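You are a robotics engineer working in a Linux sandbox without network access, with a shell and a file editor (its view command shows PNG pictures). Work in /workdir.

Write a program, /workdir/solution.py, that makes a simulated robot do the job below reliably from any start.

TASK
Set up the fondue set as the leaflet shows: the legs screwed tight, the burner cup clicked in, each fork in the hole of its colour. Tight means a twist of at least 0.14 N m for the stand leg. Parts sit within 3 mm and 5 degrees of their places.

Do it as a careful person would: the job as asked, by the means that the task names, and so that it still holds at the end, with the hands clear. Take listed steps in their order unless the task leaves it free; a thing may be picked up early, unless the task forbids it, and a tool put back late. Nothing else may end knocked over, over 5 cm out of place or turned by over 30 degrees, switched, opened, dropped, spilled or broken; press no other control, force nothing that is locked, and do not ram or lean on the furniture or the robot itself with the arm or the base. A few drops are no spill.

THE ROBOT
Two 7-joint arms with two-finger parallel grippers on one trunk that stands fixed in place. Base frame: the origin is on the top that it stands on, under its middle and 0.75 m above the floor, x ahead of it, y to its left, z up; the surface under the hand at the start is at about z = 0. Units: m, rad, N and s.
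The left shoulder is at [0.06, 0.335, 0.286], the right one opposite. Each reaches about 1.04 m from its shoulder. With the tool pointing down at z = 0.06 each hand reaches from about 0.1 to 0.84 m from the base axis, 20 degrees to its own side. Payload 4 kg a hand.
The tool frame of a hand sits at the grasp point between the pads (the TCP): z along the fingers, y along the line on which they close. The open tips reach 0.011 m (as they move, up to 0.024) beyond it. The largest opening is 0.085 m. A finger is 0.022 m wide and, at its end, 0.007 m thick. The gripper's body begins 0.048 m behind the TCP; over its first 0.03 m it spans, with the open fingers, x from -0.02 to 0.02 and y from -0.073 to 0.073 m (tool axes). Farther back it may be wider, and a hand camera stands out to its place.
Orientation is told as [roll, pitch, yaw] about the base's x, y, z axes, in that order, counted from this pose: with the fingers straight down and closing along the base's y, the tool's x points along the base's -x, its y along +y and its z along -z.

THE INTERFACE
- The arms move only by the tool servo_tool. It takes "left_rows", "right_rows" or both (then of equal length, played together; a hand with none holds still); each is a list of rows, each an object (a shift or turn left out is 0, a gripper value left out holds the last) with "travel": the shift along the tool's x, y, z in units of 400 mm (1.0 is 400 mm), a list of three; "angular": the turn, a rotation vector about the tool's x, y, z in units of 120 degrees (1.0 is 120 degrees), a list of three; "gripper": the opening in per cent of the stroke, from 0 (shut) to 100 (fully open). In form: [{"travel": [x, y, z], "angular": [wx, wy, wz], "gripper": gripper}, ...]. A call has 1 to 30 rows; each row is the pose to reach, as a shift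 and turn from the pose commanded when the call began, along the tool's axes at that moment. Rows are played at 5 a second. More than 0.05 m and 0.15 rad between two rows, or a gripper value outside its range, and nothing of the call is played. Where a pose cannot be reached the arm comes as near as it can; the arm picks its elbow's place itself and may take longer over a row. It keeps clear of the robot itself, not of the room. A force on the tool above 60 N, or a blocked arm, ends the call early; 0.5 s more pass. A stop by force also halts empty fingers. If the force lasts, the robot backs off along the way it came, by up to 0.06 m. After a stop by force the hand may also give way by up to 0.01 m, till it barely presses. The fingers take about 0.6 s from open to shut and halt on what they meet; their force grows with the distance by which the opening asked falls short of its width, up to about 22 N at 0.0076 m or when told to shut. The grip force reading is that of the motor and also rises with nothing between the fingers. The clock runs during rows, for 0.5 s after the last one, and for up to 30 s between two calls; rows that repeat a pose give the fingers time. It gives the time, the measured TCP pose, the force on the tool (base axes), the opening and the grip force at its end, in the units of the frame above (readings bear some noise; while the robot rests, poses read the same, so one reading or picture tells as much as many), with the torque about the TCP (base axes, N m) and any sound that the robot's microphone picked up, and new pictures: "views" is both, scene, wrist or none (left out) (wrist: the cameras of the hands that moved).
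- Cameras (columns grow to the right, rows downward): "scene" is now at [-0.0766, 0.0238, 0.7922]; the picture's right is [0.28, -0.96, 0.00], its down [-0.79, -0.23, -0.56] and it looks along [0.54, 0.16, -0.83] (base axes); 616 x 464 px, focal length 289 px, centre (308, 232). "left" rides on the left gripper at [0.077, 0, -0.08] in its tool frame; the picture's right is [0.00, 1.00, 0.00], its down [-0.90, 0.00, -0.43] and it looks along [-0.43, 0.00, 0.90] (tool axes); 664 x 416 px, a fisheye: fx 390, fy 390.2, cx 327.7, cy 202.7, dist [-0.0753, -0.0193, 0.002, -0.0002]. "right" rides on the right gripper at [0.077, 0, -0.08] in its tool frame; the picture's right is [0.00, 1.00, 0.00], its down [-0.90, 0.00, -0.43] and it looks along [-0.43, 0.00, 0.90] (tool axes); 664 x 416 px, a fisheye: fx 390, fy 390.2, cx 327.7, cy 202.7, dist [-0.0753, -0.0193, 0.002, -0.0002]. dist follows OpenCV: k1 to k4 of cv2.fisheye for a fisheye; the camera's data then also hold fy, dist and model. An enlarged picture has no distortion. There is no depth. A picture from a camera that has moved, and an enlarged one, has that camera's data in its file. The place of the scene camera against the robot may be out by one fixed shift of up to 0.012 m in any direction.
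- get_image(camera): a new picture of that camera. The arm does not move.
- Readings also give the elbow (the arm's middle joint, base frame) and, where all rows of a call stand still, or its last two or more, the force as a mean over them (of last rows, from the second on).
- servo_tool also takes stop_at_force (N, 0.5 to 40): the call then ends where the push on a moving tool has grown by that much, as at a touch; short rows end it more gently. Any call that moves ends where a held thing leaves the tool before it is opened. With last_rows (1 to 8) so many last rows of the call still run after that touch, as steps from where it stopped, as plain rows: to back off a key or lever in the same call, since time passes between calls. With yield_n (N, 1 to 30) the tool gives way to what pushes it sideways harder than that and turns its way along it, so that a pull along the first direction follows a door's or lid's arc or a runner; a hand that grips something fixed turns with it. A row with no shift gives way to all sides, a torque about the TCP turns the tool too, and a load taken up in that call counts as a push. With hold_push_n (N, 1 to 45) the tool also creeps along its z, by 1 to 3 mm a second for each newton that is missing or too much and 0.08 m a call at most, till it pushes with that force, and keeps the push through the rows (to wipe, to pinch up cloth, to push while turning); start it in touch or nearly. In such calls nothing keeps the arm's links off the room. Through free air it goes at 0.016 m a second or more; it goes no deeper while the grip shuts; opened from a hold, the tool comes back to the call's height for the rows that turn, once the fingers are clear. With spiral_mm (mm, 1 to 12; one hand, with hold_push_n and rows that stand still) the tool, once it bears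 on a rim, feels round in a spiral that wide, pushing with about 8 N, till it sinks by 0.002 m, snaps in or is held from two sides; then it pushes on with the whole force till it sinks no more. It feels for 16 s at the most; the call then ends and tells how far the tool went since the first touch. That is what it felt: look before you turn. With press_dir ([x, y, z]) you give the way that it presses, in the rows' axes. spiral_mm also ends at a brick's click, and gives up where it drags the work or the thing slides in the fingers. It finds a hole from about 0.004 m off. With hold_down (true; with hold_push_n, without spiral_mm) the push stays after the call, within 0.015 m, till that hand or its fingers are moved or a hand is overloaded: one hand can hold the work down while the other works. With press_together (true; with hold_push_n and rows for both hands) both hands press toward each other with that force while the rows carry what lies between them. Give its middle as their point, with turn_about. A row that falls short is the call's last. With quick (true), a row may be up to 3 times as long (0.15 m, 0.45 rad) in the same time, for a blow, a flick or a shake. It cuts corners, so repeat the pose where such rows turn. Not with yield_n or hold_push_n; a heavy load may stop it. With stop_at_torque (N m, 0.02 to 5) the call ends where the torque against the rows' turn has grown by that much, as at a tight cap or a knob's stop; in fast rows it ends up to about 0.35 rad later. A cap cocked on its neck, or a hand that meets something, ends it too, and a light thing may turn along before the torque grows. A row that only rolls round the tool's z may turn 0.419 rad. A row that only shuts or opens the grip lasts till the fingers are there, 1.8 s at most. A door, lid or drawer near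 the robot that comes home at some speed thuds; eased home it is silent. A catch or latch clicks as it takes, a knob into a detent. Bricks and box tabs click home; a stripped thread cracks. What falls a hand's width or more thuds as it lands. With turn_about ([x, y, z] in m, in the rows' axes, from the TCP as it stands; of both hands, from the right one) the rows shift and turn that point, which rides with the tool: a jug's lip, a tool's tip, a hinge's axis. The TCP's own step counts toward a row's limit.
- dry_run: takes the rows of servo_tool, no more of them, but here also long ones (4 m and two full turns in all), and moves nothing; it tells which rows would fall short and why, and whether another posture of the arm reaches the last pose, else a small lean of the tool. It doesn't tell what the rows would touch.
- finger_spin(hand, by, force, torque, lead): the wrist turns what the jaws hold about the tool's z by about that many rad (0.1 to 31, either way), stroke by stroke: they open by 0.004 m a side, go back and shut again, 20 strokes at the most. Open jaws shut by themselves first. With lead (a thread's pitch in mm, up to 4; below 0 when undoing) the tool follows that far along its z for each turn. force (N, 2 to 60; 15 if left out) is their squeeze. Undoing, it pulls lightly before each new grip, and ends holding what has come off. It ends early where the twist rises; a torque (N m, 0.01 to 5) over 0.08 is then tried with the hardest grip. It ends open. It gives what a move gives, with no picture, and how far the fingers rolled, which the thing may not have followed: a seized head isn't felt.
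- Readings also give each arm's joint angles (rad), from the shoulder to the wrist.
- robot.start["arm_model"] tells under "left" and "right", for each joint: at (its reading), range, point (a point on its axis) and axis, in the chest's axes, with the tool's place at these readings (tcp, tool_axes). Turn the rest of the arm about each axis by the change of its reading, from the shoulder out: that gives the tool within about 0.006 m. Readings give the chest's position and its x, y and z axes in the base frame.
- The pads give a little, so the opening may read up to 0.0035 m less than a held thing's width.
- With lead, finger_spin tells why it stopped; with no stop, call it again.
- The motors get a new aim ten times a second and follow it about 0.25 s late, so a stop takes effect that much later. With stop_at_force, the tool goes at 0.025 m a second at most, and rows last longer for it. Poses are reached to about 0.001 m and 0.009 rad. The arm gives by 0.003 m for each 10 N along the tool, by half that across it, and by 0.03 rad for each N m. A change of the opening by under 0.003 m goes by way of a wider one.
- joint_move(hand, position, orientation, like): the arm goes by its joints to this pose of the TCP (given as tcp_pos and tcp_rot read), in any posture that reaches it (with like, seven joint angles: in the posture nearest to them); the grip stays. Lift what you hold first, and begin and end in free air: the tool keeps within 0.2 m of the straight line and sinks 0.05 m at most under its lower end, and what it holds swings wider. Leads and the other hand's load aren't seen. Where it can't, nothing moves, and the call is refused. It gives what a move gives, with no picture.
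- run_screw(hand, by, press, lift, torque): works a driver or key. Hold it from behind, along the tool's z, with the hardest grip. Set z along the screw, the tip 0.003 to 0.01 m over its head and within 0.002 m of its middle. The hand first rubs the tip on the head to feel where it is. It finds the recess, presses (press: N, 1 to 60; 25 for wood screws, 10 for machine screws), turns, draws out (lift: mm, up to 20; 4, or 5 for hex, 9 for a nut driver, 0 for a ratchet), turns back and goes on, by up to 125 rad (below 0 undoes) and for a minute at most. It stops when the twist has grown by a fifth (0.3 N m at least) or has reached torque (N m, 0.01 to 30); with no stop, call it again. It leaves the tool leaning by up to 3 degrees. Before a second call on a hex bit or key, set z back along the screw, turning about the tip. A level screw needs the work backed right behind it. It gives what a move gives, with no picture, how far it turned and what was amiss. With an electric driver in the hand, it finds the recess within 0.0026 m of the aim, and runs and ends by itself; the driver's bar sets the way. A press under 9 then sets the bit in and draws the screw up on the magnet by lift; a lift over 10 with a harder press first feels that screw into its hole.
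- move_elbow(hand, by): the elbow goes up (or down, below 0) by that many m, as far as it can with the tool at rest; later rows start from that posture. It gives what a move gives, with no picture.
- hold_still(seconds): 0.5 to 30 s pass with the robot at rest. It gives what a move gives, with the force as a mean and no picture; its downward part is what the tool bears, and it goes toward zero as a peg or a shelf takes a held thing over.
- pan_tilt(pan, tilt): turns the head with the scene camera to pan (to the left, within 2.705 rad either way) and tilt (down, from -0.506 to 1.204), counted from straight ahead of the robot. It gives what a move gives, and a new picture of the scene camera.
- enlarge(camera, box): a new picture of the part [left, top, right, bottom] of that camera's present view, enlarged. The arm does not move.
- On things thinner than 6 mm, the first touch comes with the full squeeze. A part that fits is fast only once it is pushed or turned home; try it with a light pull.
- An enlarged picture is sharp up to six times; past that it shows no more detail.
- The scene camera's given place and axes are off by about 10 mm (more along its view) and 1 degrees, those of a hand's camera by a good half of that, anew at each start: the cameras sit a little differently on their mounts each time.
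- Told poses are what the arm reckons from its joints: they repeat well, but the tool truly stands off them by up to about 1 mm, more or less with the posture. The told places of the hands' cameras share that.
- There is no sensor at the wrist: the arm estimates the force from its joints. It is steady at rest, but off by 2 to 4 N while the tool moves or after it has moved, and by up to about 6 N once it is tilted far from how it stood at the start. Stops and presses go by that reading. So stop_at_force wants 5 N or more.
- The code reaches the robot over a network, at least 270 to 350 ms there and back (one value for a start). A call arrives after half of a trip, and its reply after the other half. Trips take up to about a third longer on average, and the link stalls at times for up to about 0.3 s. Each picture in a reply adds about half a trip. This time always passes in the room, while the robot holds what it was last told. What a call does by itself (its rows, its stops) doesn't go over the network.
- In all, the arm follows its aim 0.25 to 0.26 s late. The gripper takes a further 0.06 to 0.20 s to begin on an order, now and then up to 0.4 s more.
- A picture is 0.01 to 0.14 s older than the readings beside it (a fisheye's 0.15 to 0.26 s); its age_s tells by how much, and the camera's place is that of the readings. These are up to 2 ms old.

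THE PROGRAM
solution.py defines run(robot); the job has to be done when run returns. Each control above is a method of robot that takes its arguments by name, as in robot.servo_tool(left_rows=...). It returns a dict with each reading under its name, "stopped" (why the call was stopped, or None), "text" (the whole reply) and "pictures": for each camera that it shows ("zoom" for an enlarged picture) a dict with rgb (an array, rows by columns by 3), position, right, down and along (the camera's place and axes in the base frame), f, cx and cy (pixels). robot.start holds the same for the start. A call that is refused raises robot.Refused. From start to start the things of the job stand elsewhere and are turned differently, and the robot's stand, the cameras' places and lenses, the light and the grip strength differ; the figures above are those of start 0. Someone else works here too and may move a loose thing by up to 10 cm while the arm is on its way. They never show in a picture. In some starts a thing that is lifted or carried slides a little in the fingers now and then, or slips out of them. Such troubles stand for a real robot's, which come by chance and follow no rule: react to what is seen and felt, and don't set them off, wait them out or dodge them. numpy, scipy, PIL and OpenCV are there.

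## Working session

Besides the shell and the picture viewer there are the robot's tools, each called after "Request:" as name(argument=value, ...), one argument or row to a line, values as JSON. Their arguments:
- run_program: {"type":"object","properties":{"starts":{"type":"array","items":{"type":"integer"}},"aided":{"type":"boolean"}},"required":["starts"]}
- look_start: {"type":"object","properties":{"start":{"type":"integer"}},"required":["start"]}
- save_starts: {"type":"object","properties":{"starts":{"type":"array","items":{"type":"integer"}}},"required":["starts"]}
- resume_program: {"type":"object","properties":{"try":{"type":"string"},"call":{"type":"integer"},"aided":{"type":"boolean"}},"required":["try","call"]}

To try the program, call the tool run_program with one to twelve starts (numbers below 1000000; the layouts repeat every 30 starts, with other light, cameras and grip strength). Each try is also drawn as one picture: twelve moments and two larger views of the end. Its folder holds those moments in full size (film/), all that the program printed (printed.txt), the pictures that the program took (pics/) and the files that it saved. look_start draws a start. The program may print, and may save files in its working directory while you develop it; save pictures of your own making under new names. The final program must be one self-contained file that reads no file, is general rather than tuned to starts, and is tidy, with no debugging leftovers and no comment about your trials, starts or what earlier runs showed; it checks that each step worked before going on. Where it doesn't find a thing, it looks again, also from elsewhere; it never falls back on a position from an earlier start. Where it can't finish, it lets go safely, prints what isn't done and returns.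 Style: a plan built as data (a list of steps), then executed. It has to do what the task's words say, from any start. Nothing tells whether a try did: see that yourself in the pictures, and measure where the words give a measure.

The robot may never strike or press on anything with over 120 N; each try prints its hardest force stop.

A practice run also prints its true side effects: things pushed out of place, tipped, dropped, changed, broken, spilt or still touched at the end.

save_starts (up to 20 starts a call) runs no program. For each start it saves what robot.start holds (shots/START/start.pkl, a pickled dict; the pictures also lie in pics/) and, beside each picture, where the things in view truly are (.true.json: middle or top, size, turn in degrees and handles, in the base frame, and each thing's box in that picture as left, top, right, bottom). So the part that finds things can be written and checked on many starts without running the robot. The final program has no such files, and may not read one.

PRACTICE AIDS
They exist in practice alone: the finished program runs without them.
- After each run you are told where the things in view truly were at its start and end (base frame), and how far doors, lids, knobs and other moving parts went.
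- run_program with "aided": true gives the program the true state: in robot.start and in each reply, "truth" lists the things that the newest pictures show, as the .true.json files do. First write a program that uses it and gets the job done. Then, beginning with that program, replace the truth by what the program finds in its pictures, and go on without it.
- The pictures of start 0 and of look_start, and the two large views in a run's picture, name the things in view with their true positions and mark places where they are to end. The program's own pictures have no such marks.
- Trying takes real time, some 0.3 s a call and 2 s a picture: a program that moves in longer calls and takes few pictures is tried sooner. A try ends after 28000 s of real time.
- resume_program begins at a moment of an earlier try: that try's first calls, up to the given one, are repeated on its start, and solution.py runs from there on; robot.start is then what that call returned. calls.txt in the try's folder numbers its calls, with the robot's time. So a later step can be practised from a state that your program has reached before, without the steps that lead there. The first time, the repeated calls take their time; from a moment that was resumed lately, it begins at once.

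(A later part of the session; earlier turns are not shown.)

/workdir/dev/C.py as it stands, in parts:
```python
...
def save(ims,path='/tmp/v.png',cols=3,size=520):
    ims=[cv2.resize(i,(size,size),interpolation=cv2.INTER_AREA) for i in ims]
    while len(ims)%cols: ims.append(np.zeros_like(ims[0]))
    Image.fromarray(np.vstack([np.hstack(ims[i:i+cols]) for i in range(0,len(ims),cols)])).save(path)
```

Request:
run_program(
  starts=[330,331,334,337,339,340,342,352,353,355,357,359],
)

```text
start 330: the program ran to its end; ended at 1553 s after 684 calls; force stops 0; side effects: none; picture: runs/032_start330/film.png
truly, at the start (base frame, m): red fondue fork middle [0.408, -0.187, 0.022], turned -91.0 degrees; yellow fondue fork middle [0.41, -0.091, 0.022], turned -91.0 degrees; green fondue fork middle [0.408, -0.251, 0.022], turned -91.0 degrees; blue fondue fork middle [0.409, -0.155, 0.022], turned -91.0 degrees; white fondue fork middle [0.409, -0.123, 0.022], turned -91.0 degrees; purple fondue fork middle [0.408, -0.219, 0.022], turned -91.0 degrees; fuel tin middle [0.202, -0.28, 0.019], turned -106.0 degrees; burner damper middle [0.325, -0.332, 0.009], turned 170.0 degrees; pot ring middle [0.224, 0.389, 0.008], turned -107.0 degrees; fondue pot middle [0.448, 0.371, 0.031], turned 86.0 degrees; dip crock middle [0.203, 0.604, 0.029], turned -19.0 degrees; fondue lid middle [0.463, -0.372, 0.019], turned -114.0 degrees; stand leg middle [0.113, 0.142, 0.047], turned 44.0 degrees; stand leg middle [0.219, 0.053, 0.047], turned -103.0 degrees; stand leg middle [0.255, -0.129, 0.047], turned -86.0 degrees; burner cup middle [0.134, 0.069, 0.012], turned 46.0 degrees
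truly, at the end (base frame, m): red fondue fork middle [0.318, -0.014, 0.115], turned 31.0 degrees; yellow fondue fork middle [0.348, -0.015, 0.115], turned 24.0 degrees; green fondue fork middle [0.379, -0.015, 0.115], turned 27.0 degrees; blue fondue fork middle [0.41, -0.015, 0.115], turned 23.0 degrees; white fondue fork middle [0.441, -0.015, 0.115], turned 31.0 degrees; purple fondue fork middle [0.472, -0.015, 0.115], turned 10.0 degrees; fuel tin middle [0.395, 0.14, 0.041], turned -61.0 degrees; burner damper middle [0.395, 0.14, 0.062], turned -85.0 degrees; pot ring middle [0.413, 0.141, 0.106], turned -90.0 degrees; fondue pot middle [0.385, 0.17, 0.136], turned 110.0 degrees; dip crock middle [0.395, 0.14, 0.149], turned 174.0 degrees; fondue lid middle [0.394, 0.14, 0.191], turned -39.0 degrees; stand leg middle [0.47, 0.14, 0.065], turned 0.0 degrees; stand leg middle [0.357, 0.075, 0.065], turned -133.0 degrees; stand leg middle [0.357, 0.205, 0.065], turned -86.0 degrees; burner cup middle [0.395, 0.14, 0.03], turned 36.0 degrees
Setback (click the burner cup in): the right arm was stopped: stopped (right hand): the held thing left the tool; the commanded pose is now the measured one.
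The fondue set is set up.

start 331: the program ran to its end; ended at 1537 s after 691 calls; force stops 0; side effects: none; picture: runs/032_start331/film.png
truly, at the start (base frame, m): red fondue fork middle [0.381, -0.188, 0.022], turned -89.0 degrees; yellow fondue fork middle [0.379, -0.092, 0.022], turned -89.0 degrees; green fondue fork middle [0.381, -0.252, 0.022], turned -89.0 degrees; blue fondue fork middle [0.38, -0.156, 0.022], turned -89.0 degrees; white fondue fork middle [0.38, -0.124, 0.022], turned -89.0 degrees; purple fondue fork middle [0.381, -0.22, 0.022], turned -89.0 degrees; fuel tin middle [0.237, -0.04, 0.019], turned 94.0 degrees; burner damper middle [0.286, -0.346, 0.009], turned 148.0 degrees; pot ring middle [0.319, 0.36, 0.008], turned -80.0 degrees; fondue pot middle [0.566, 0.473, 0.031], turned 100.0 degrees; dip crock middle [0.178, 0.536, 0.029], turned -73.0 degrees; fondue lid middle [0.427, -0.39, 0.019], turned 99.0 degrees; stand leg middle [0.201, 0.288, 0.047], turned 63.0 degrees; stand leg middle [0.216, -0.206, 0.047], turned 9.0 degrees; stand leg middle [0.107, 0.056, 0.047], turned 38.0 degrees; burner cup middle [0.235, 0.049, 0.012], turned -11.0 degrees
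truly, at the end (base frame, m): red fondue fork middle [0.319, -0.015, 0.115], turned 30.0 degrees; yellow fondue fork middle [0.349, -0.015, 0.115], turned 30.0 degrees; green fondue fork middle [0.381, -0.015, 0.115], turned 24.0 degrees; blue fondue fork middle [0.411, -0.016, 0.115], turned 30.0 degrees; white fondue fork middle [0.442, -0.016, 0.115], turned 29.0 degrees; purple fondue fork middle [0.474, -0.015, 0.115], turned 17.0 degrees; fuel tin middle [0.396, 0.139, 0.041], turned 154.0 degrees; burner damper middle [0.396, 0.139, 0.062], turned -106.0 degrees; pot ring middle [0.414, 0.139, 0.106], turned -90.0 degrees; fondue pot middle [0.384, 0.168, 0.136], turned 111.0 degrees; dip crock middle [0.396, 0.139, 0.149], turned -116.0 degrees; fondue lid middle [0.396, 0.139, 0.191], turned -141.0 degrees; stand leg middle [0.358, 0.204, 0.065], turned 63.0 degrees; stand leg middle [0.47, 0.14, 0.065], turned 91.0 degrees; stand leg middle [0.358, 0.074, 0.065], turned -7.0 degrees; burner cup middle [0.395, 0.14, 0.03], turned -71.0 degrees
Setback (put on the second leg): the left hand fell short by 0.004 m: no stop.
The fondue set is set up.

start 334: the program ran to its end; ended at 1464 s after 668 calls; force stops 0; side effects: none; picture: runs/032_start334/film.png
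truly, at the start (base frame, m): red fondue fork middle [0.438, -0.429, 0.022], turned -89.0 degrees; yellow fondue fork middle [0.437, -0.333, 0.022], turned -89.0 degrees; green fondue fork middle [0.44, -0.493, 0.022], turned -89.0 degrees; blue fondue fork middle [0.438, -0.397, 0.022], turned -89.0 degrees; white fondue fork middle [0.437, -0.365, 0.022], turned -89.0 degrees; purple fondue fork middle [0.439, -0.461, 0.022], turned -89.0 degrees; fuel tin middle [0.181, -0.569, 0.019], turned 26.0 degrees; burner damper middle [0.255, -0.346, 0.009], turned 74.0 degrees; pot ring middle [0.142, 0.164, 0.008], turned 120.0 degrees; fondue pot middle [0.561, 0.298, 0.031], turned 122.0 degrees; dip crock middle [0.34, 0.37, 0.029], turned -44.0 degrees; fondue lid middle [0.432, -0.607, 0.019], turned -80.0 degrees; stand leg middle [0.255, -0.054, 0.047], turned 90.0 degrees; stand leg middle [0.128, -0.112, 0.047], turned -90.0 degrees; stand leg middle [0.343, 0.091, 0.047], turned -130.0 degrees; burner cup middle [0.236, -0.455, 0.012], turned -34.0 degrees
truly, at the end (base frame, m): red fondue fork middle [0.317, -0.205, 0.115], turned 42.0 degrees; yellow fondue fork middle [0.348, -0.206, 0.115], turned 34.0 degrees; green fondue fork middle [0.379, -0.207, 0.115], turned 41.0 degrees; blue fondue fork middle [0.409, -0.208, 0.115], turned 27.0 degrees; white fondue fork middle [0.441, -0.208, 0.115], turned 27.0 degrees; purple fondue fork middle [0.471, -0.209, 0.115], turned 15.0 degrees; fuel tin middle [0.397, -0.053, 0.041], turned 162.0 degrees; burner damper middle [0.397, -0.053, 0.062], turned 103.0 degrees; pot ring middle [0.388, -0.069, 0.106], turned 148.0 degrees; fondue pot middle [0.387, -0.023, 0.136], turned 108.0 degrees; dip crock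 middle [0.397, -0.053, 0.149], turned -150.0 degrees; fondue lid middle [0.397, -0.053, 0.191], turned 9.0 degrees; stand leg middle [0.358, -0.117, 0.065], turned 74.0 degrees; stand leg middle [0.361, 0.013, 0.065], turned -32.0 degrees; stand leg middle [0.472, -0.054, 0.065], turned -161.0 degrees; burner cup middle [0.397, -0.053, 0.03], turned -20.0 degrees
The fondue set is set up.

start 337: the program ran to its end; ended at 1469 s after 640 calls; force stops 0; side effects: none; picture: runs/032_start337/film.png
truly, at the start (base frame, m): red fondue fork middle [0.427, -0.391, 0.022], turned -90.0 degrees; yellow fondue fork middle [0.427, -0.295, 0.022], turned -90.0 degrees; green fondue fork middle [0.427, -0.455, 0.022], turned -90.0 degrees; blue fondue fork middle [0.427, -0.359, 0.022], turned -90.0 degrees; white fondue fork middle [0.427, -0.327, 0.022], turned -90.0 degrees; purple fondue fork middle [0.427, -0.423, 0.022], turned -90.0 degrees; fuel tin middle [0.216, -0.334, 0.019], turned -95.0 degrees; burner damper middle [0.237, -0.245, 0.009], turned 160.0 degrees; pot ring middle [0.107, 0.143, 0.008], turned 170.0 degrees; fondue pot middle [0.415, 0.185, 0.031], turned 92.0 degrees; dip crock middle [0.22, 0.432, 0.029], turned 53.0 degrees; fondue lid middle [0.276, -0.548, 0.019], turned 99.0 degrees; stand leg middle [0.285, 0.084, 0.047], turned -176.0 degrees; stand leg middle [0.248, -0.069, 0.047], turned 144.0 degrees; stand leg middle [0.161, 0.006, 0.047], turned 65.0 degrees; burner cup middle [0.157, -0.147, 0.012], turned 18.0 degrees
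truly, at the end (base frame, m): red fondue fork middle [0.317, -0.214, 0.115], turned 42.0 degrees; yellow fondue fork middle [0.347, -0.213, 0.115], turned 26.0 degrees; green fondue fork middle [0.379, -0.214, 0.115], turned 30.0 degrees; blue fondue fork middle [0.409, -0.214, 0.115], turned 29.0 degrees; white fondue fork middle [0.439, -0.214, 0.115], turned 28.0 degrees; purple fondue fork middle [0.472, -0.216, 0.115], turned 14.0 degrees; fuel tin middle [0.395, -0.059, 0.041], turned -110.0 degrees; burner damper middle [0.395, -0.059, 0.062], turned -125.0 degrees; pot ring middle [0.386, -0.075, 0.106], turned 149.0 degrees; fondue pot middle [0.385, -0.029, 0.136], turned 109.0 degrees; dip crock middle [0.395, -0.059, 0.149], turned 52.0 degrees; fondue lid middle [0.396, -0.059, 0.191], turned 158.0 degrees; stand leg middle [0.47, -0.06, 0.065], turned 138.0 degrees; stand leg middle [0.357, -0.124, 0.065], turned 173.0 degrees; stand leg middle [0.358, 0.006, 0.065], turned 65.0 degrees; burner cup middle [0.395, -0.06, 0.03], turned 33.0 degrees
The fondue set is set up.

start 339: the program ran to its end; ended at 1482 s after 671 calls; force stops 0; side effects: none; picture: runs/032_start339/film.png
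truly, at the start (base frame, m): red fondue fork middle [0.399, -0.29, 0.022], turned -85.0 degrees; yellow fondue fork middle [0.391, -0.194, 0.022], turned -85.0 degrees; green fondue fork middle [0.404, -0.354, 0.022], turned -85.0 degrees; blue fondue fork middle [0.396, -0.258, 0.022], turned -85.0 degrees; white fondue fork middle [0.393, -0.226, 0.022], turned -85.0 degrees; purple fondue fork middle [0.402, -0.322, 0.022], turned -85.0 degrees; fuel tin middle [0.191, -0.343, 0.019], turned 125.0 degrees; burner damper middle [0.302, -0.439, 0.009], turned 11.0 degrees; pot ring middle [0.298, 0.264, 0.008], turned -89.0 degrees; fondue pot middle [0.455, 0.297, 0.031], turned 96.0 degrees; dip crock middle [0.251, 0.432, 0.029], turned 96.0 degrees; fondue lid middle [0.451, -0.471, 0.019], turned -10.0 degrees; stand leg middle [0.167, -0.006, 0.047], turned -6.0 degrees; stand leg middle [0.248, 0.031, 0.047], turned -8.0 degrees; stand leg middle [0.177, 0.096, 0.047], turned 33.0 degrees; burner cup middle [0.088, -0.146, 0.012], turned -102.0 degrees
truly, at the end (base frame, m): red fondue fork middle [0.316, -0.115, 0.115], turned 29.0 degrees; yellow fondue fork middle [0.347, -0.116, 0.115], turned 11.0 degrees; green fondue fork middle [0.379, -0.116, 0.115], turned 30.0 degrees; blue fondue fork middle [0.409, -0.116, 0.115], turned 31.0 degrees; white fondue fork middle [0.441, -0.115, 0.115], turned 31.0 degrees; purple fondue fork middle [0.471, -0.116, 0.115], turned 14.0 degrees; fuel tin middle [0.394, 0.04, 0.041], turned 94.0 degrees; burner damper middle [0.394, 0.041, 0.062], turned 11.0 degrees; pot ring middle [0.412, 0.04, 0.106], turned -90.0 degrees; fondue pot middle [0.382, 0.07, 0.136], turned 111.0 degrees; dip crock middle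 [0.394, 0.04, 0.149], turned 82.0 degrees; fondue lid middle [0.393, 0.039, 0.191], turned 125.0 degrees; stand leg middle [0.469, 0.04, 0.065], turned 54.0 degrees; stand leg middle [0.356, -0.025, 0.065], turned -7.0 degrees; stand leg middle [0.356, 0.105, 0.065], turned 4.0 degrees; burner cup middle [0.394, 0.04, 0.03], turned -57.0 degrees
The fondue set is set up.

start 340: the program ran to its end; ended at 1607 s after 692 calls; force stops 0; side effects: none; picture: runs/032_start340/film.png
truly, at the start (base frame, m): red fondue fork middle [0.401, -0.491, 0.022], turned -90.0 degrees; yellow fondue fork middle [0.401, -0.395, 0.022], turned -90.0 degrees; green fondue fork middle [0.402, -0.555, 0.022], turned -90.0 degrees; blue fondue fork middle [0.401, -0.459, 0.022], turned -90.0 degrees; white fondue fork middle [0.401, -0.427, 0.022], turned -90.0 degrees; purple fondue fork middle [0.402, -0.523, 0.022], turned -90.0 degrees; fuel tin middle [0.151, -0.552, 0.019], turned 123.0 degrees; burner damper middle [0.619, -0.597, 0.009], turned 80.0 degrees; pot ring middle [0.152, 0.093, 0.008], turned 12.0 degrees; fondue pot middle [0.437, 0.112, 0.031], turned 91.0 degrees; dip crock middle [0.282, 0.304, 0.029], turned -92.0 degrees; fondue lid middle [0.29, -0.698, 0.019], turned -1.0 degrees; stand leg middle [0.225, -0.234, 0.047], turned 117.0 degrees; stand leg middle [0.164, -0.319, 0.047], turned 39.0 degrees; stand leg middle [0.231, -0.299, 0.047], turned -16.0 degrees; burner cup middle [0.166, -0.394, 0.012], turned 156.0 degrees
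truly, at the end (base frame, m): red fondue fork middle [0.316, -0.315, 0.115], turned 40.0 degrees; yellow fondue fork middle [0.347, -0.315, 0.115], turned -24.0 degrees; green fondue fork middle [0.378, -0.315, 0.115], turned 28.0 degrees; blue fondue fork middle [0.409, -0.314, 0.115], turned 30.0 degrees; white fondue fork middle [0.439, -0.314, 0.115], turned 4.0 degrees; purple fondue fork middle [0.47, -0.314, 0.115], turned 14.0 degrees; burner damper middle [0.394, -0.159, 0.062], turned -176.0 degrees; pot ring middle [0.385, -0.143, 0.106], turned 30.0 degrees; fondue pot middle [0.383, -0.129, 0.136], turned 110.0 degrees; dip crock middle [0.394, -0.159, 0.149], turned -77.0 degrees; fondue lid middle [0.393, -0.159, 0.191], turned 134.0 degrees; stand leg middle [0.356, -0.225, 0.065], turned 117.0 degrees; stand leg middle [0.356, -0.095, 0.065], turned 39.0 degrees; stand leg middle [0.468, -0.16, 0.065], turned 30.0 degrees; burner cup middle [0.393, -0.16, 0.03], turned -69.0 degrees
Setback (put the yellow fork into its hole): the right hand fell short by 0.030 m: stopped in row 8 (right hand): the held thing left the tool; the commanded pose is now the measured one.
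The fondue set is set up.

start 342: the program ran to its end; ended at 1575 s after 685 calls; force stops 0; side effects: none; picture: runs/032_start342/film.png
truly, at the start (base frame, m): red fondue fork middle [0.402, -0.381, 0.022], turned -90.0 degrees; yellow fondue fork middle [0.402, -0.285, 0.022], turned -90.0 degrees; green fondue fork middle [0.402, -0.445, 0.022], turned -90.0 degrees; blue fondue fork middle [0.402, -0.349, 0.022], turned -90.0 degrees; white fondue fork middle [0.402, -0.317, 0.022], turned -90.0 degrees; purple fondue fork middle [0.402, -0.413, 0.022], turned -90.0 degrees; fuel tin middle [0.072, -0.219, 0.019], turned -116.0 degrees; burner damper middle [0.551, -0.532, 0.009], turned -173.0 degrees; pot ring middle [0.223, 0.159, 0.008], turned 61.0 degrees; fondue pot middle [0.472, 0.172, 0.031], turned 90.0 degrees; dip crock middle [0.39, 0.401, 0.029], turned -163.0 degrees; fondue lid middle [0.263, -0.565, 0.019], turned -160.0 degrees; stand leg middle [0.214, 0.305, 0.047], turned -42.0 degrees; stand leg middle [0.273, -0.326, 0.047], turned -77.0 degrees; stand leg middle [0.227, -0.121, 0.047], turned 179.0 degrees; burner cup middle [0.231, -0.211, 0.012], turned -177.0 degrees
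truly, at the end (base frame, m): red fondue fork middle [0.314, -0.211, 0.115], turned 43.0 degrees; yellow fondue fork middle [0.344, -0.212, 0.115], turned 13.0 degrees; green fondue fork middle [0.375, -0.211, 0.115], turned 29.0 degrees; blue fondue fork middle [0.408, -0.213, 0.115], turned 30.0 degrees; white fondue fork middle [0.439, -0.214, 0.115], turned 30.0 degrees; purple fondue fork middle [0.469, -0.214, 0.115], turned 3.0 degrees; burner damper middle [0.394, -0.058, 0.062], turned -99.0 degrees; pot ring middle [0.386, -0.041, 0.106], turned 29.0 degrees; fondue pot middle [0.384, -0.027, 0.136], turned 109.0 degrees; dip crock middle [0.394, -0.058, 0.149], turned 77.0 degrees; fondue lid middle [0.395, -0.057, 0.191], turned -101.0 degrees; stand leg middle [0.469, -0.058, 0.065], turned -43.0 degrees; stand leg middle [0.357, 0.008, 0.065], turned -17.0 degrees; stand leg middle [0.355, -0.122, 0.065], turned -177.0 degrees; burner cup middle [0.394, -0.057, 0.03], turned -102.0 degrees
Setback (put the fuel tin into the cup): the fuel tin has slipped from the fingers.
The fondue set is set up.

start 352: the program ran to its end; ended at 1552 s after 675 calls; force stops 0; side effects: none; picture: runs/032_start352/film.png
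truly, at the start (base frame, m): red fondue fork middle [0.419, -0.18, 0.022], turned -91.0 degrees; yellow fondue fork middle [0.421, -0.084, 0.022], turned -91.0 degrees; green fondue fork middle [0.417, -0.244, 0.022], turned -91.0 degrees; blue fondue fork middle [0.419, -0.148, 0.022], turned -91.0 degrees; white fondue fork middle [0.42, -0.116, 0.022], turned -91.0 degrees; purple fondue fork middle [0.418, -0.212, 0.022], turned -91.0 degrees; fuel tin middle [0.234, -0.071, 0.019], turned -142.0 degrees; burner damper middle [0.185, -0.257, 0.009], turned -33.0 degrees; pot ring middle [0.297, 0.358, 0.008], turned -60.0 degrees; fondue pot middle [0.474, 0.373, 0.031], turned 90.0 degrees; dip crock middle [0.299, 0.55, 0.029], turned 80.0 degrees; fondue lid middle [0.503, -0.368, 0.019], turned -31.0 degrees; stand leg middle [0.217, 0.198, 0.047], turned -49.0 degrees; stand leg middle [0.07, 0.09, 0.047], turned 154.0 degrees; stand leg middle [0.253, 0.127, 0.047], turned 177.0 degrees; burner cup middle [0.144, -0.148, 0.012], turned -126.0 degrees
truly, at the end (base frame, m): red fondue fork middle [0.315, -0.015, 0.115], turned 31.0 degrees; yellow fondue fork middle [0.347, -0.014, 0.115], turned 28.0 degrees; green fondue fork middle [0.377, -0.015, 0.115], turned 30.0 degrees; blue fondue fork middle [0.409, -0.015, 0.115], turned 30.0 degrees; white fondue fork middle [0.439, -0.016, 0.115], turned 27.0 degrees; purple fondue fork middle [0.47, -0.015, 0.115], turned 14.0 degrees; fuel tin middle [0.394, 0.14, 0.041], turned -83.0 degrees; burner damper middle [0.394, 0.14, 0.062], turned -34.0 degrees; pot ring middle [0.412, 0.14, 0.106], turned -90.0 degrees; fondue pot middle [0.384, 0.171, 0.136], turned 109.0 degrees; dip crock middle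 [0.394, 0.14, 0.149], turned 79.0 degrees; fondue lid middle [0.393, 0.141, 0.191], turned 29.0 degrees; stand leg middle [0.469, 0.14, 0.065], turned -78.0 degrees; stand leg middle [0.357, 0.205, 0.065], turned 81.0 degrees; stand leg middle [0.356, 0.075, 0.065], turned 176.0 degrees; burner cup middle [0.394, 0.14, 0.03], turned -66.0 degrees
The fondue set is set up.

start 353: the program ran to its end; ended at 1478 s after 666 calls; force stops 0; side effects: none; picture: runs/032_start353/film.png
truly, at the start (base frame, m): red fondue fork middle [0.418, -0.291, 0.022], turned -85.0 degrees; yellow fondue fork middle [0.41, -0.195, 0.022], turned -85.0 degrees; green fondue fork middle [0.424, -0.355, 0.022], turned -85.0 degrees; blue fondue fork middle [0.415, -0.259, 0.022], turned -85.0 degrees; white fondue fork middle [0.413, -0.227, 0.022], turned -85.0 degrees; purple fondue fork middle [0.421, -0.323, 0.022], turned -85.0 degrees; fuel tin middle [0.181, -0.239, 0.019], turned -151.0 degrees; burner damper middle [0.275, -0.264, 0.009], turned 175.0 degrees; pot ring middle [0.298, 0.284, 0.008], turned -95.0 degrees; fondue pot middle [0.461, 0.309, 0.031], turned 93.0 degrees; dip crock middle [0.132, 0.455, 0.029], turned 82.0 degrees; fondue lid middle [0.217, -0.427, 0.019], turned 81.0 degrees; stand leg middle [0.18, 0.182, 0.047], turned -165.0 degrees; stand leg middle [0.242, 0.098, 0.047], turned -19.0 degrees; stand leg middle [0.173, -0.057, 0.047], turned 37.0 degrees; burner cup middle [0.08, -0.123, 0.012], turned -132.0 degrees
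truly, at the end (base frame, m): red fondue fork middle [0.317, -0.115, 0.115], turned 29.0 degrees; yellow fondue fork middle [0.349, -0.116, 0.115], turned 13.0 degrees; green fondue fork middle [0.381, -0.115, 0.115], turned 32.0 degrees; blue fondue fork middle [0.411, -0.114, 0.115], turned 29.0 degrees; white fondue fork middle [0.442, -0.115, 0.115], turned 29.0 degrees; purple fondue fork middle [0.473, -0.115, 0.115], turned 35.0 degrees; fuel tin middle [0.394, 0.04, 0.041], turned -136.0 degrees; burner damper middle [0.395, 0.04, 0.062], turned -110.0 degrees; pot ring middle [0.414, 0.04, 0.106], turned -90.0 degrees; fondue pot middle [0.384, 0.07, 0.136], turned 110.0 degrees; dip crock middle [0.396, 0.04, 0.149], turned 81.0 degrees; fondue lid middle [0.395, 0.04, 0.191], turned 67.0 degrees; stand leg middle [0.47, 0.04, 0.065], turned 135.0 degrees; stand leg middle [0.358, -0.025, 0.065], turned -34.0 degrees; stand leg middle [0.357, 0.105, 0.065], turned 98.0 degrees; burner cup middle [0.395, 0.04, 0.03], turned -88.0 degrees
The fondue set is set up.

start 355: the program ran to its end; ended at 1554 s after 510 calls; force stops 0; side effects: none; picture: runs/032_start355/film.png
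truly, at the start (base frame, m): red fondue fork middle [0.42, -0.337, 0.022], turned -88.0 degrees; yellow fondue fork middle [0.416, -0.241, 0.022], turned -88.0 degrees; green fondue fork middle [0.423, -0.401, 0.022], turned -88.0 degrees; blue fondue fork middle [0.419, -0.305, 0.022], turned -88.0 degrees; white fondue fork middle [0.417, -0.273, 0.022], turned -88.0 degrees; purple fondue fork middle [0.421, -0.369, 0.022], turned -88.0 degrees; fuel tin middle [0.17, -0.07, 0.019], turned 55.0 degrees; burner damper middle [0.259, -0.368, 0.009], turned 144.0 degrees; pot ring middle [0.319, 0.24, 0.008], turned 95.0 degrees; fondue pot middle [0.472, 0.204, 0.031], turned 89.0 degrees; dip crock middle [0.463, 0.412, 0.029], turned 71.0 degrees; fondue lid middle [0.464, -0.54, 0.019], turned 128.0 degrees; stand leg middle [0.247, -0.085, 0.047], turned -40.0 degrees; stand leg middle [0.134, -0.228, 0.047], turned -37.0 degrees; stand leg middle [0.153, 0.105, 0.047], turned 73.0 degrees; burner cup middle [0.264, -0.282, 0.012], turned 91.0 degrees
truly, at the end (base frame, m): red fondue fork middle [0.42, -0.337, 0.022], turned -88.0 degrees; yellow fondue fork middle [0.416, -0.241, 0.022], turned -88.0 degrees; green fondue fork middle [0.423, -0.401, 0.022], turned -88.0 degrees; blue fondue fork middle [0.419, -0.305, 0.022], turned -88.0 degrees; white fondue fork middle [0.417, -0.273, 0.022], turned -88.0 degrees; purple fondue fork middle [0.421, -0.369, 0.022], turned -88.0 degrees; fuel tin middle [0.395, -0.009, 0.041], turned 77.0 degrees; burner damper middle [0.395, -0.01, 0.062], turned 99.0 degrees; pot ring middle [0.385, 0.006, 0.106], turned 30.0 degrees; fondue pot middle [0.383, 0.019, 0.136], turned 110.0 degrees; dip crock middle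 [0.476, 0.174, 0.029], turned -49.0 degrees; fondue lid middle [0.464, -0.54, 0.019], turned 128.0 degrees; stand leg middle [0.357, -0.075, 0.065], turned -25.0 degrees; stand leg middle [0.357, 0.055, 0.065], turned -37.0 degrees; stand leg middle [0.47, -0.01, 0.065], turned 58.0 degrees; burner cup middle [0.395, -0.01, 0.03], turned 121.0 degrees
Setback (put the crock into the pot): the left arm was stopped: stopped (left hand): the held thing left the tool; the commanded pose is now the measured one.
Setback (put the crock into the pot): no way was found to take hold of the crock.
Setback (put the crock into the pot): no way was found to take hold of the crock.
Setback (put the crock into the pot): no way was found to take hold of the crock.
Setback (put the crock into the pot): no way was found to take hold of the crock.
Setback (put the crock into the pot): no way was found to take hold of the crock.
Setback (put the crock into the pot): no way was found to take hold of the crock.
Setback (put the crock into the pot): no way was found to take hold of the crock.
Stopped: it failed too often. Not done: put the crock into the pot; put the lid on; put the red fork into its hole; put the yellow fork into its hole; put the green fork into its hole; put the blue fork into its hole; put the white fork into its hole; put the purple fork into its hole; look the set over; clear the hands away.

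start 357: the program ran to its end; ended at 1691 s after 734 calls; force stops 0; side effects: none; picture: runs/032_start357/film.png
truly, at the start (base frame, m): red fondue fork middle [0.403, -0.286, 0.022], turned -89.0 degrees; yellow fondue fork middle [0.401, -0.19, 0.022], turned -89.0 degrees; green fondue fork middle [0.405, -0.35, 0.022], turned -89.0 degrees; blue fondue fork middle [0.402, -0.254, 0.022], turned -89.0 degrees; white fondue fork middle [0.402, -0.222, 0.022], turned -89.0 degrees; purple fondue fork middle [0.404, -0.318, 0.022], turned -89.0 degrees; fuel tin middle [0.265, -0.262, 0.019], turned -116.0 degrees; burner damper middle [0.101, -0.138, 0.009], turned -134.0 degrees; pot ring middle [0.316, 0.243, 0.008], turned 4.0 degrees; fondue pot middle [0.507, 0.368, 0.031], turned 107.0 degrees; dip crock middle [0.305, 0.46, 0.029], turned -91.0 degrees; fondue lid middle [0.441, -0.472, 0.019], turned -161.0 degrees; stand leg middle [0.204, 0.165, 0.047], turned -160.0 degrees; stand leg middle [0.161, 0.244, 0.047], turned -158.0 degrees; stand leg middle [0.123, -0.031, 0.047], turned 148.0 degrees; burner cup middle [0.157, -0.273, 0.012], turned -56.0 degrees
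truly, at the end (base frame, m): red fondue fork middle [0.318, -0.114, 0.115], turned 30.0 degrees; yellow fondue fork middle [0.349, -0.115, 0.115], turned 13.0 degrees; green fondue fork middle [0.38, -0.114, 0.115], turned 29.0 degrees; blue fondue fork middle [0.411, -0.115, 0.115], turned 28.0 degrees; white fondue fork middle [0.442, -0.114, 0.115], turned 31.0 degrees; purple fondue fork middle [0.472, -0.113, 0.115], turned 15.0 degrees; fuel tin middle [0.395, 0.041, 0.041], turned -70.0 degrees; pot ring middle [0.387, 0.057, 0.106], turned 30.0 degrees; fondue pot middle [0.384, 0.071, 0.136], turned 110.0 degrees; dip crock middle [0.394, 0.041, 0.149], turned -91.0 degrees; fondue lid middle [0.396, 0.041, 0.191], turned -56.0 degrees; stand leg middle [0.357, -0.024, 0.065], turned -160.0 degrees; stand leg middle [0.357, 0.106, 0.065], turned -159.0 degrees; stand leg middle [0.47, 0.041, 0.065], turned 118.0 degrees; burner cup middle [0.395, 0.041, 0.03], turned 10.0 degrees
Setback (click the burner cup in): the burner cup is not seen in the fingers as it was taken.
Setback (put the red fork into its hole): the right arm was stopped: stopped (right hand): the held thing left the tool; the commanded pose is now the measured one.
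The fondue set is set up.

start 359: the program ran to its end; ended at 1692 s after 731 calls; force stops 0; side effects: none; picture: runs/032_start359/film.png
truly, at the start (base frame, m): red fondue fork middle [0.375, -0.168, 0.022], turned -95.0 degrees; yellow fondue fork middle [0.383, -0.072, 0.022], turned -95.0 degrees; green fondue fork middle [0.369, -0.232, 0.022], turned -95.0 degrees; blue fondue fork middle [0.377, -0.136, 0.022], turned -95.0 degrees; white fondue fork middle [0.38, -0.104, 0.022], turned -95.0 degrees; purple fondue fork middle [0.372, -0.2, 0.022], turned -95.0 degrees; fuel tin middle [0.136, -0.134, 0.019], turned 16.0 degrees; burner damper middle [0.217, -0.124, 0.009], turned -26.0 degrees; pot ring middle [0.14, 0.521, 0.008], turned 49.0 degrees; fondue pot middle [0.405, 0.433, 0.031], turned 69.0 degrees; dip crock middle [0.352, 0.641, 0.029], turned 160.0 degrees; fondue lid middle [0.197, -0.309, 0.019], turned 12.0 degrees; stand leg middle [0.132, 0.246, 0.047], turned 112.0 degrees; stand leg middle [0.082, 0.164, 0.047], turned -158.0 degrees; stand leg middle [0.198, 0.008, 0.047], turned 174.0 degrees; burner cup middle [0.32, -0.376, 0.012], turned -72.0 degrees
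truly, at the end (base frame, m): red fondue fork middle [0.268, 0.034, 0.115], turned 25.0 degrees; yellow fondue fork middle [0.299, 0.034, 0.115], turned 31.0 degrees; green fondue fork middle [0.33, 0.034, 0.115], turned 29.0 degrees; blue fondue fork middle [0.361, 0.034, 0.115], turned 31.0 degrees; white fondue fork middle [0.392, 0.034, 0.115], turned 18.0 degrees; purple fondue fork middle [0.423, 0.033, 0.115], turned 13.0 degrees; fuel tin middle [0.346, 0.189, 0.041], turned 91.0 degrees; burner damper middle [0.345, 0.189, 0.062], turned 86.0 degrees; pot ring middle [0.336, 0.204, 0.106], turned 30.0 degrees; fondue pot middle [0.335, 0.219, 0.136], turned 110.0 degrees; dip crock middle [0.346, 0.189, 0.149], turned 160.0 degrees; fondue lid middle [0.346, 0.189, 0.191], turned 16.0 degrees; stand leg middle [0.308, 0.254, 0.065], turned 82.0 degrees; stand leg middle [0.308, 0.125, 0.065], turned -173.0 degrees; stand leg middle [0.42, 0.189, 0.065], turned -115.0 degrees; burner cup middle [0.345, 0.189, 0.03], turned -27.0 degrees
Setback (put the damper on the tin): the left arm was stopped: stopped (left hand): the held thing left the tool; the commanded pose is now the measured one.
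Setback (put the lid on): the lid has slipped from the fingers.
The fondue set is set up.
```

View /workdir/runs/032_start355/film.png

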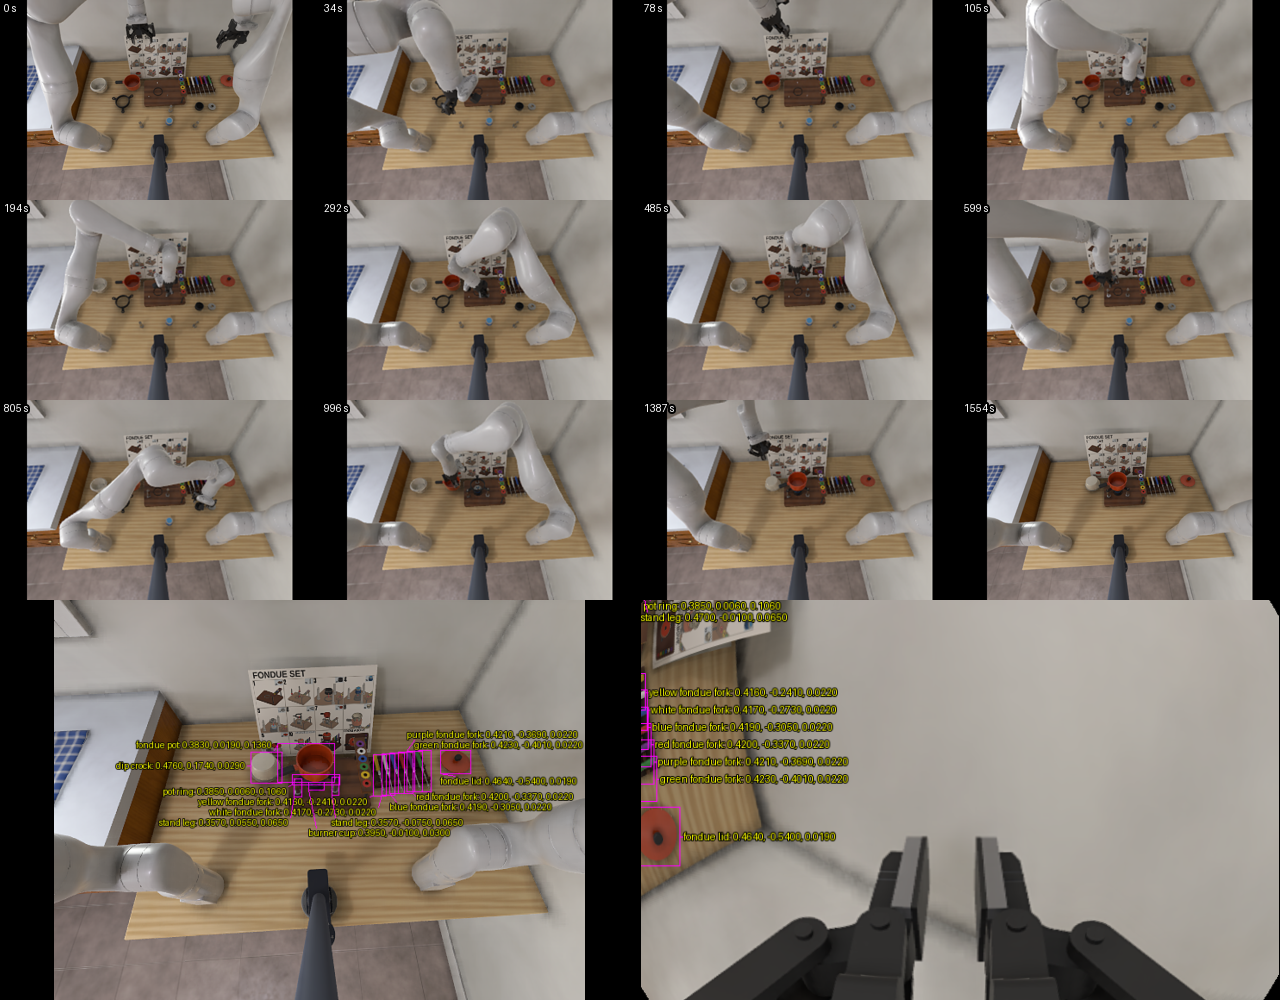

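```bash
cd /workdir; for s in 355 357 340 342; do ls runs/032_start$s/pics | grep zoom.png | sed 's/_zoom.png//' | sort -n | tail -22 | tr '\n' ' '; echo; done
```

```text
505 508 511 513 515 518 520 522 524 528 530 532 534 537 540 542 544 547 549 551 553 556 
700 702 703 710 711 719 721 736 737 739 740 747 748 753 755 766 767 769 770 777 778 782 
667 669 670 677 678 683 685 696 697 699 700 708 709 714 716 727 728 730 731 738 739 742 
653 655 656 663 664 669 671 686 687 689 690 697 698 702 704 715 716 718 719 729 730 733 
```

```bash
cd /workdir; python3 - <<'E'
from PIL import Image
import glob,json,numpy as np
W,H=600,520
S=Image.new('RGB',(W*3,H*2))
for i,(s,ns) in enumerate(((357,(777,747)),(340,(738,708)),(342,(729,697)))):
    for j,n in enumerate(ns):
        im=Image.open(f'runs/032_start{s}/pics/{n:03d}_zoom.png').convert('RGB'); im.thumbnail((W,H)); S.paste(im,(i*W,j*H))
S.save('v/hid.png')
E
```

```text
(no output)
```

View /workdir/v/hid.png

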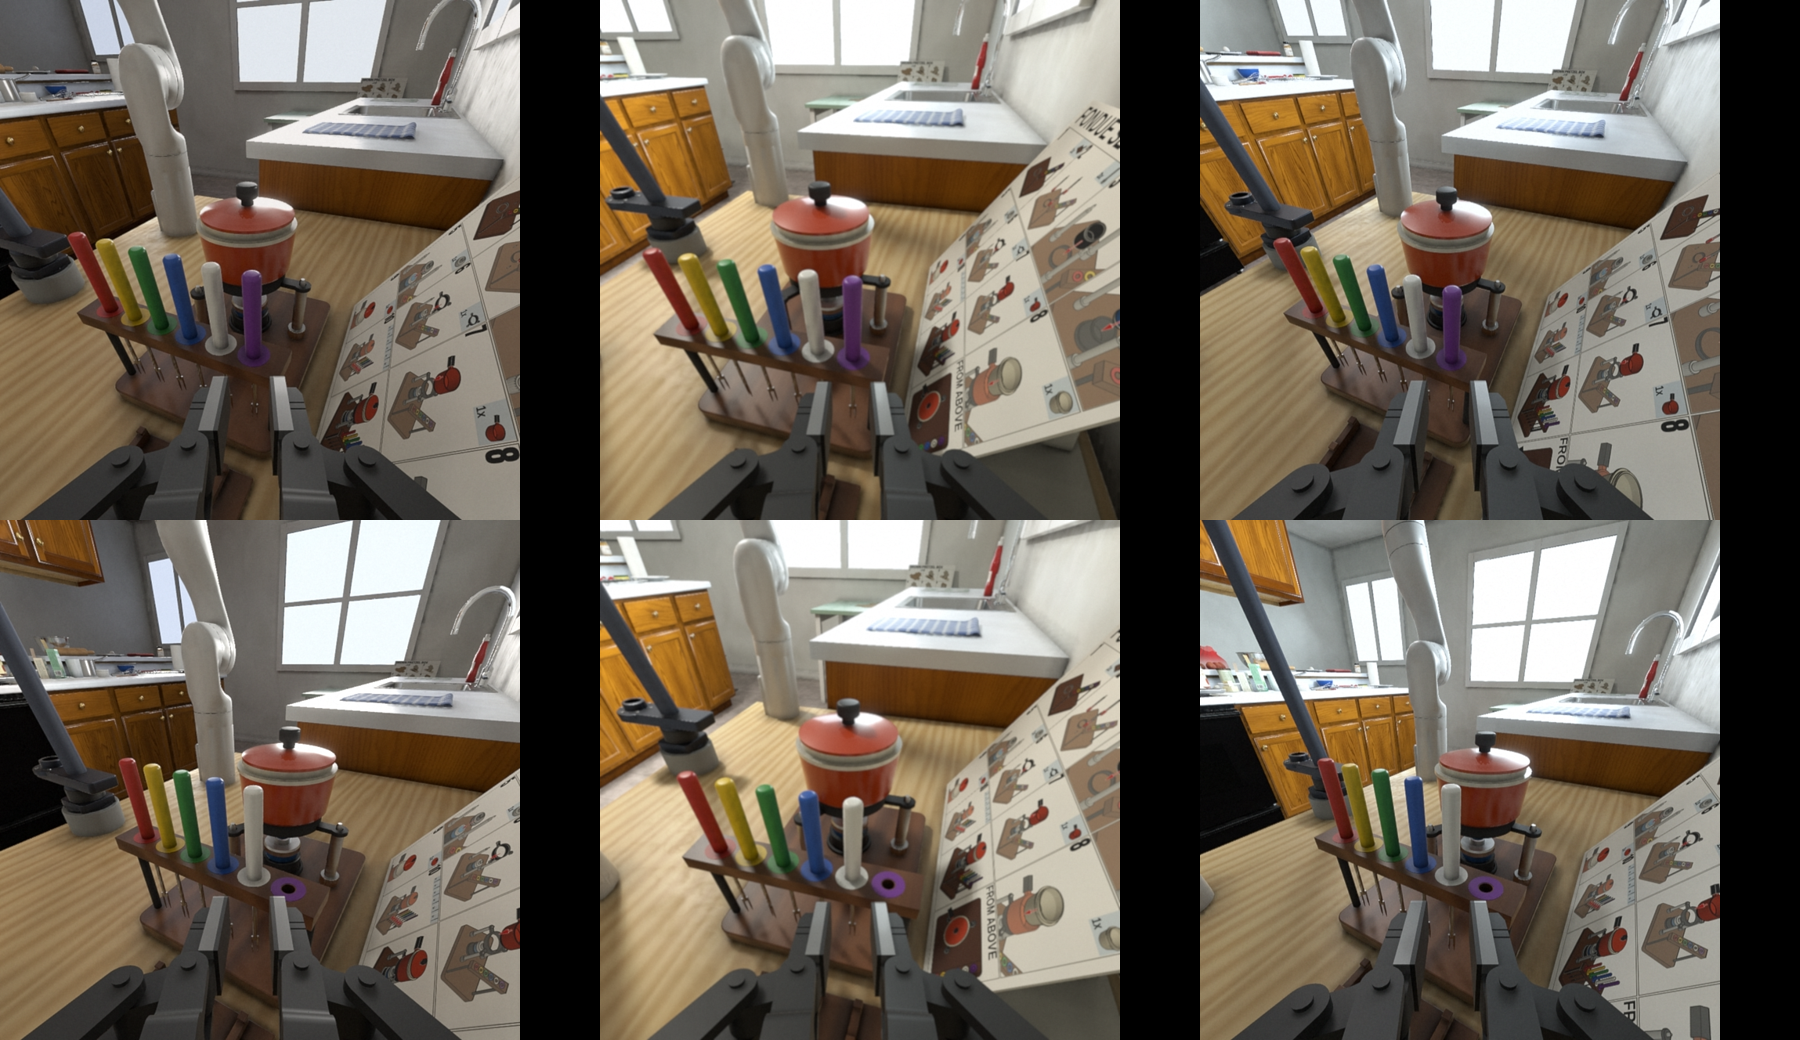

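```bash
cd /workdir; cmp solution.py runs/032_start359/solution.py && cmp solution.py dev/sol_032.py && echo "identical to the build that was run"; python3 -m py_compile solution.py && wc -l solution.py
```

```text
identical to the build that was run
2357 solution.py
```

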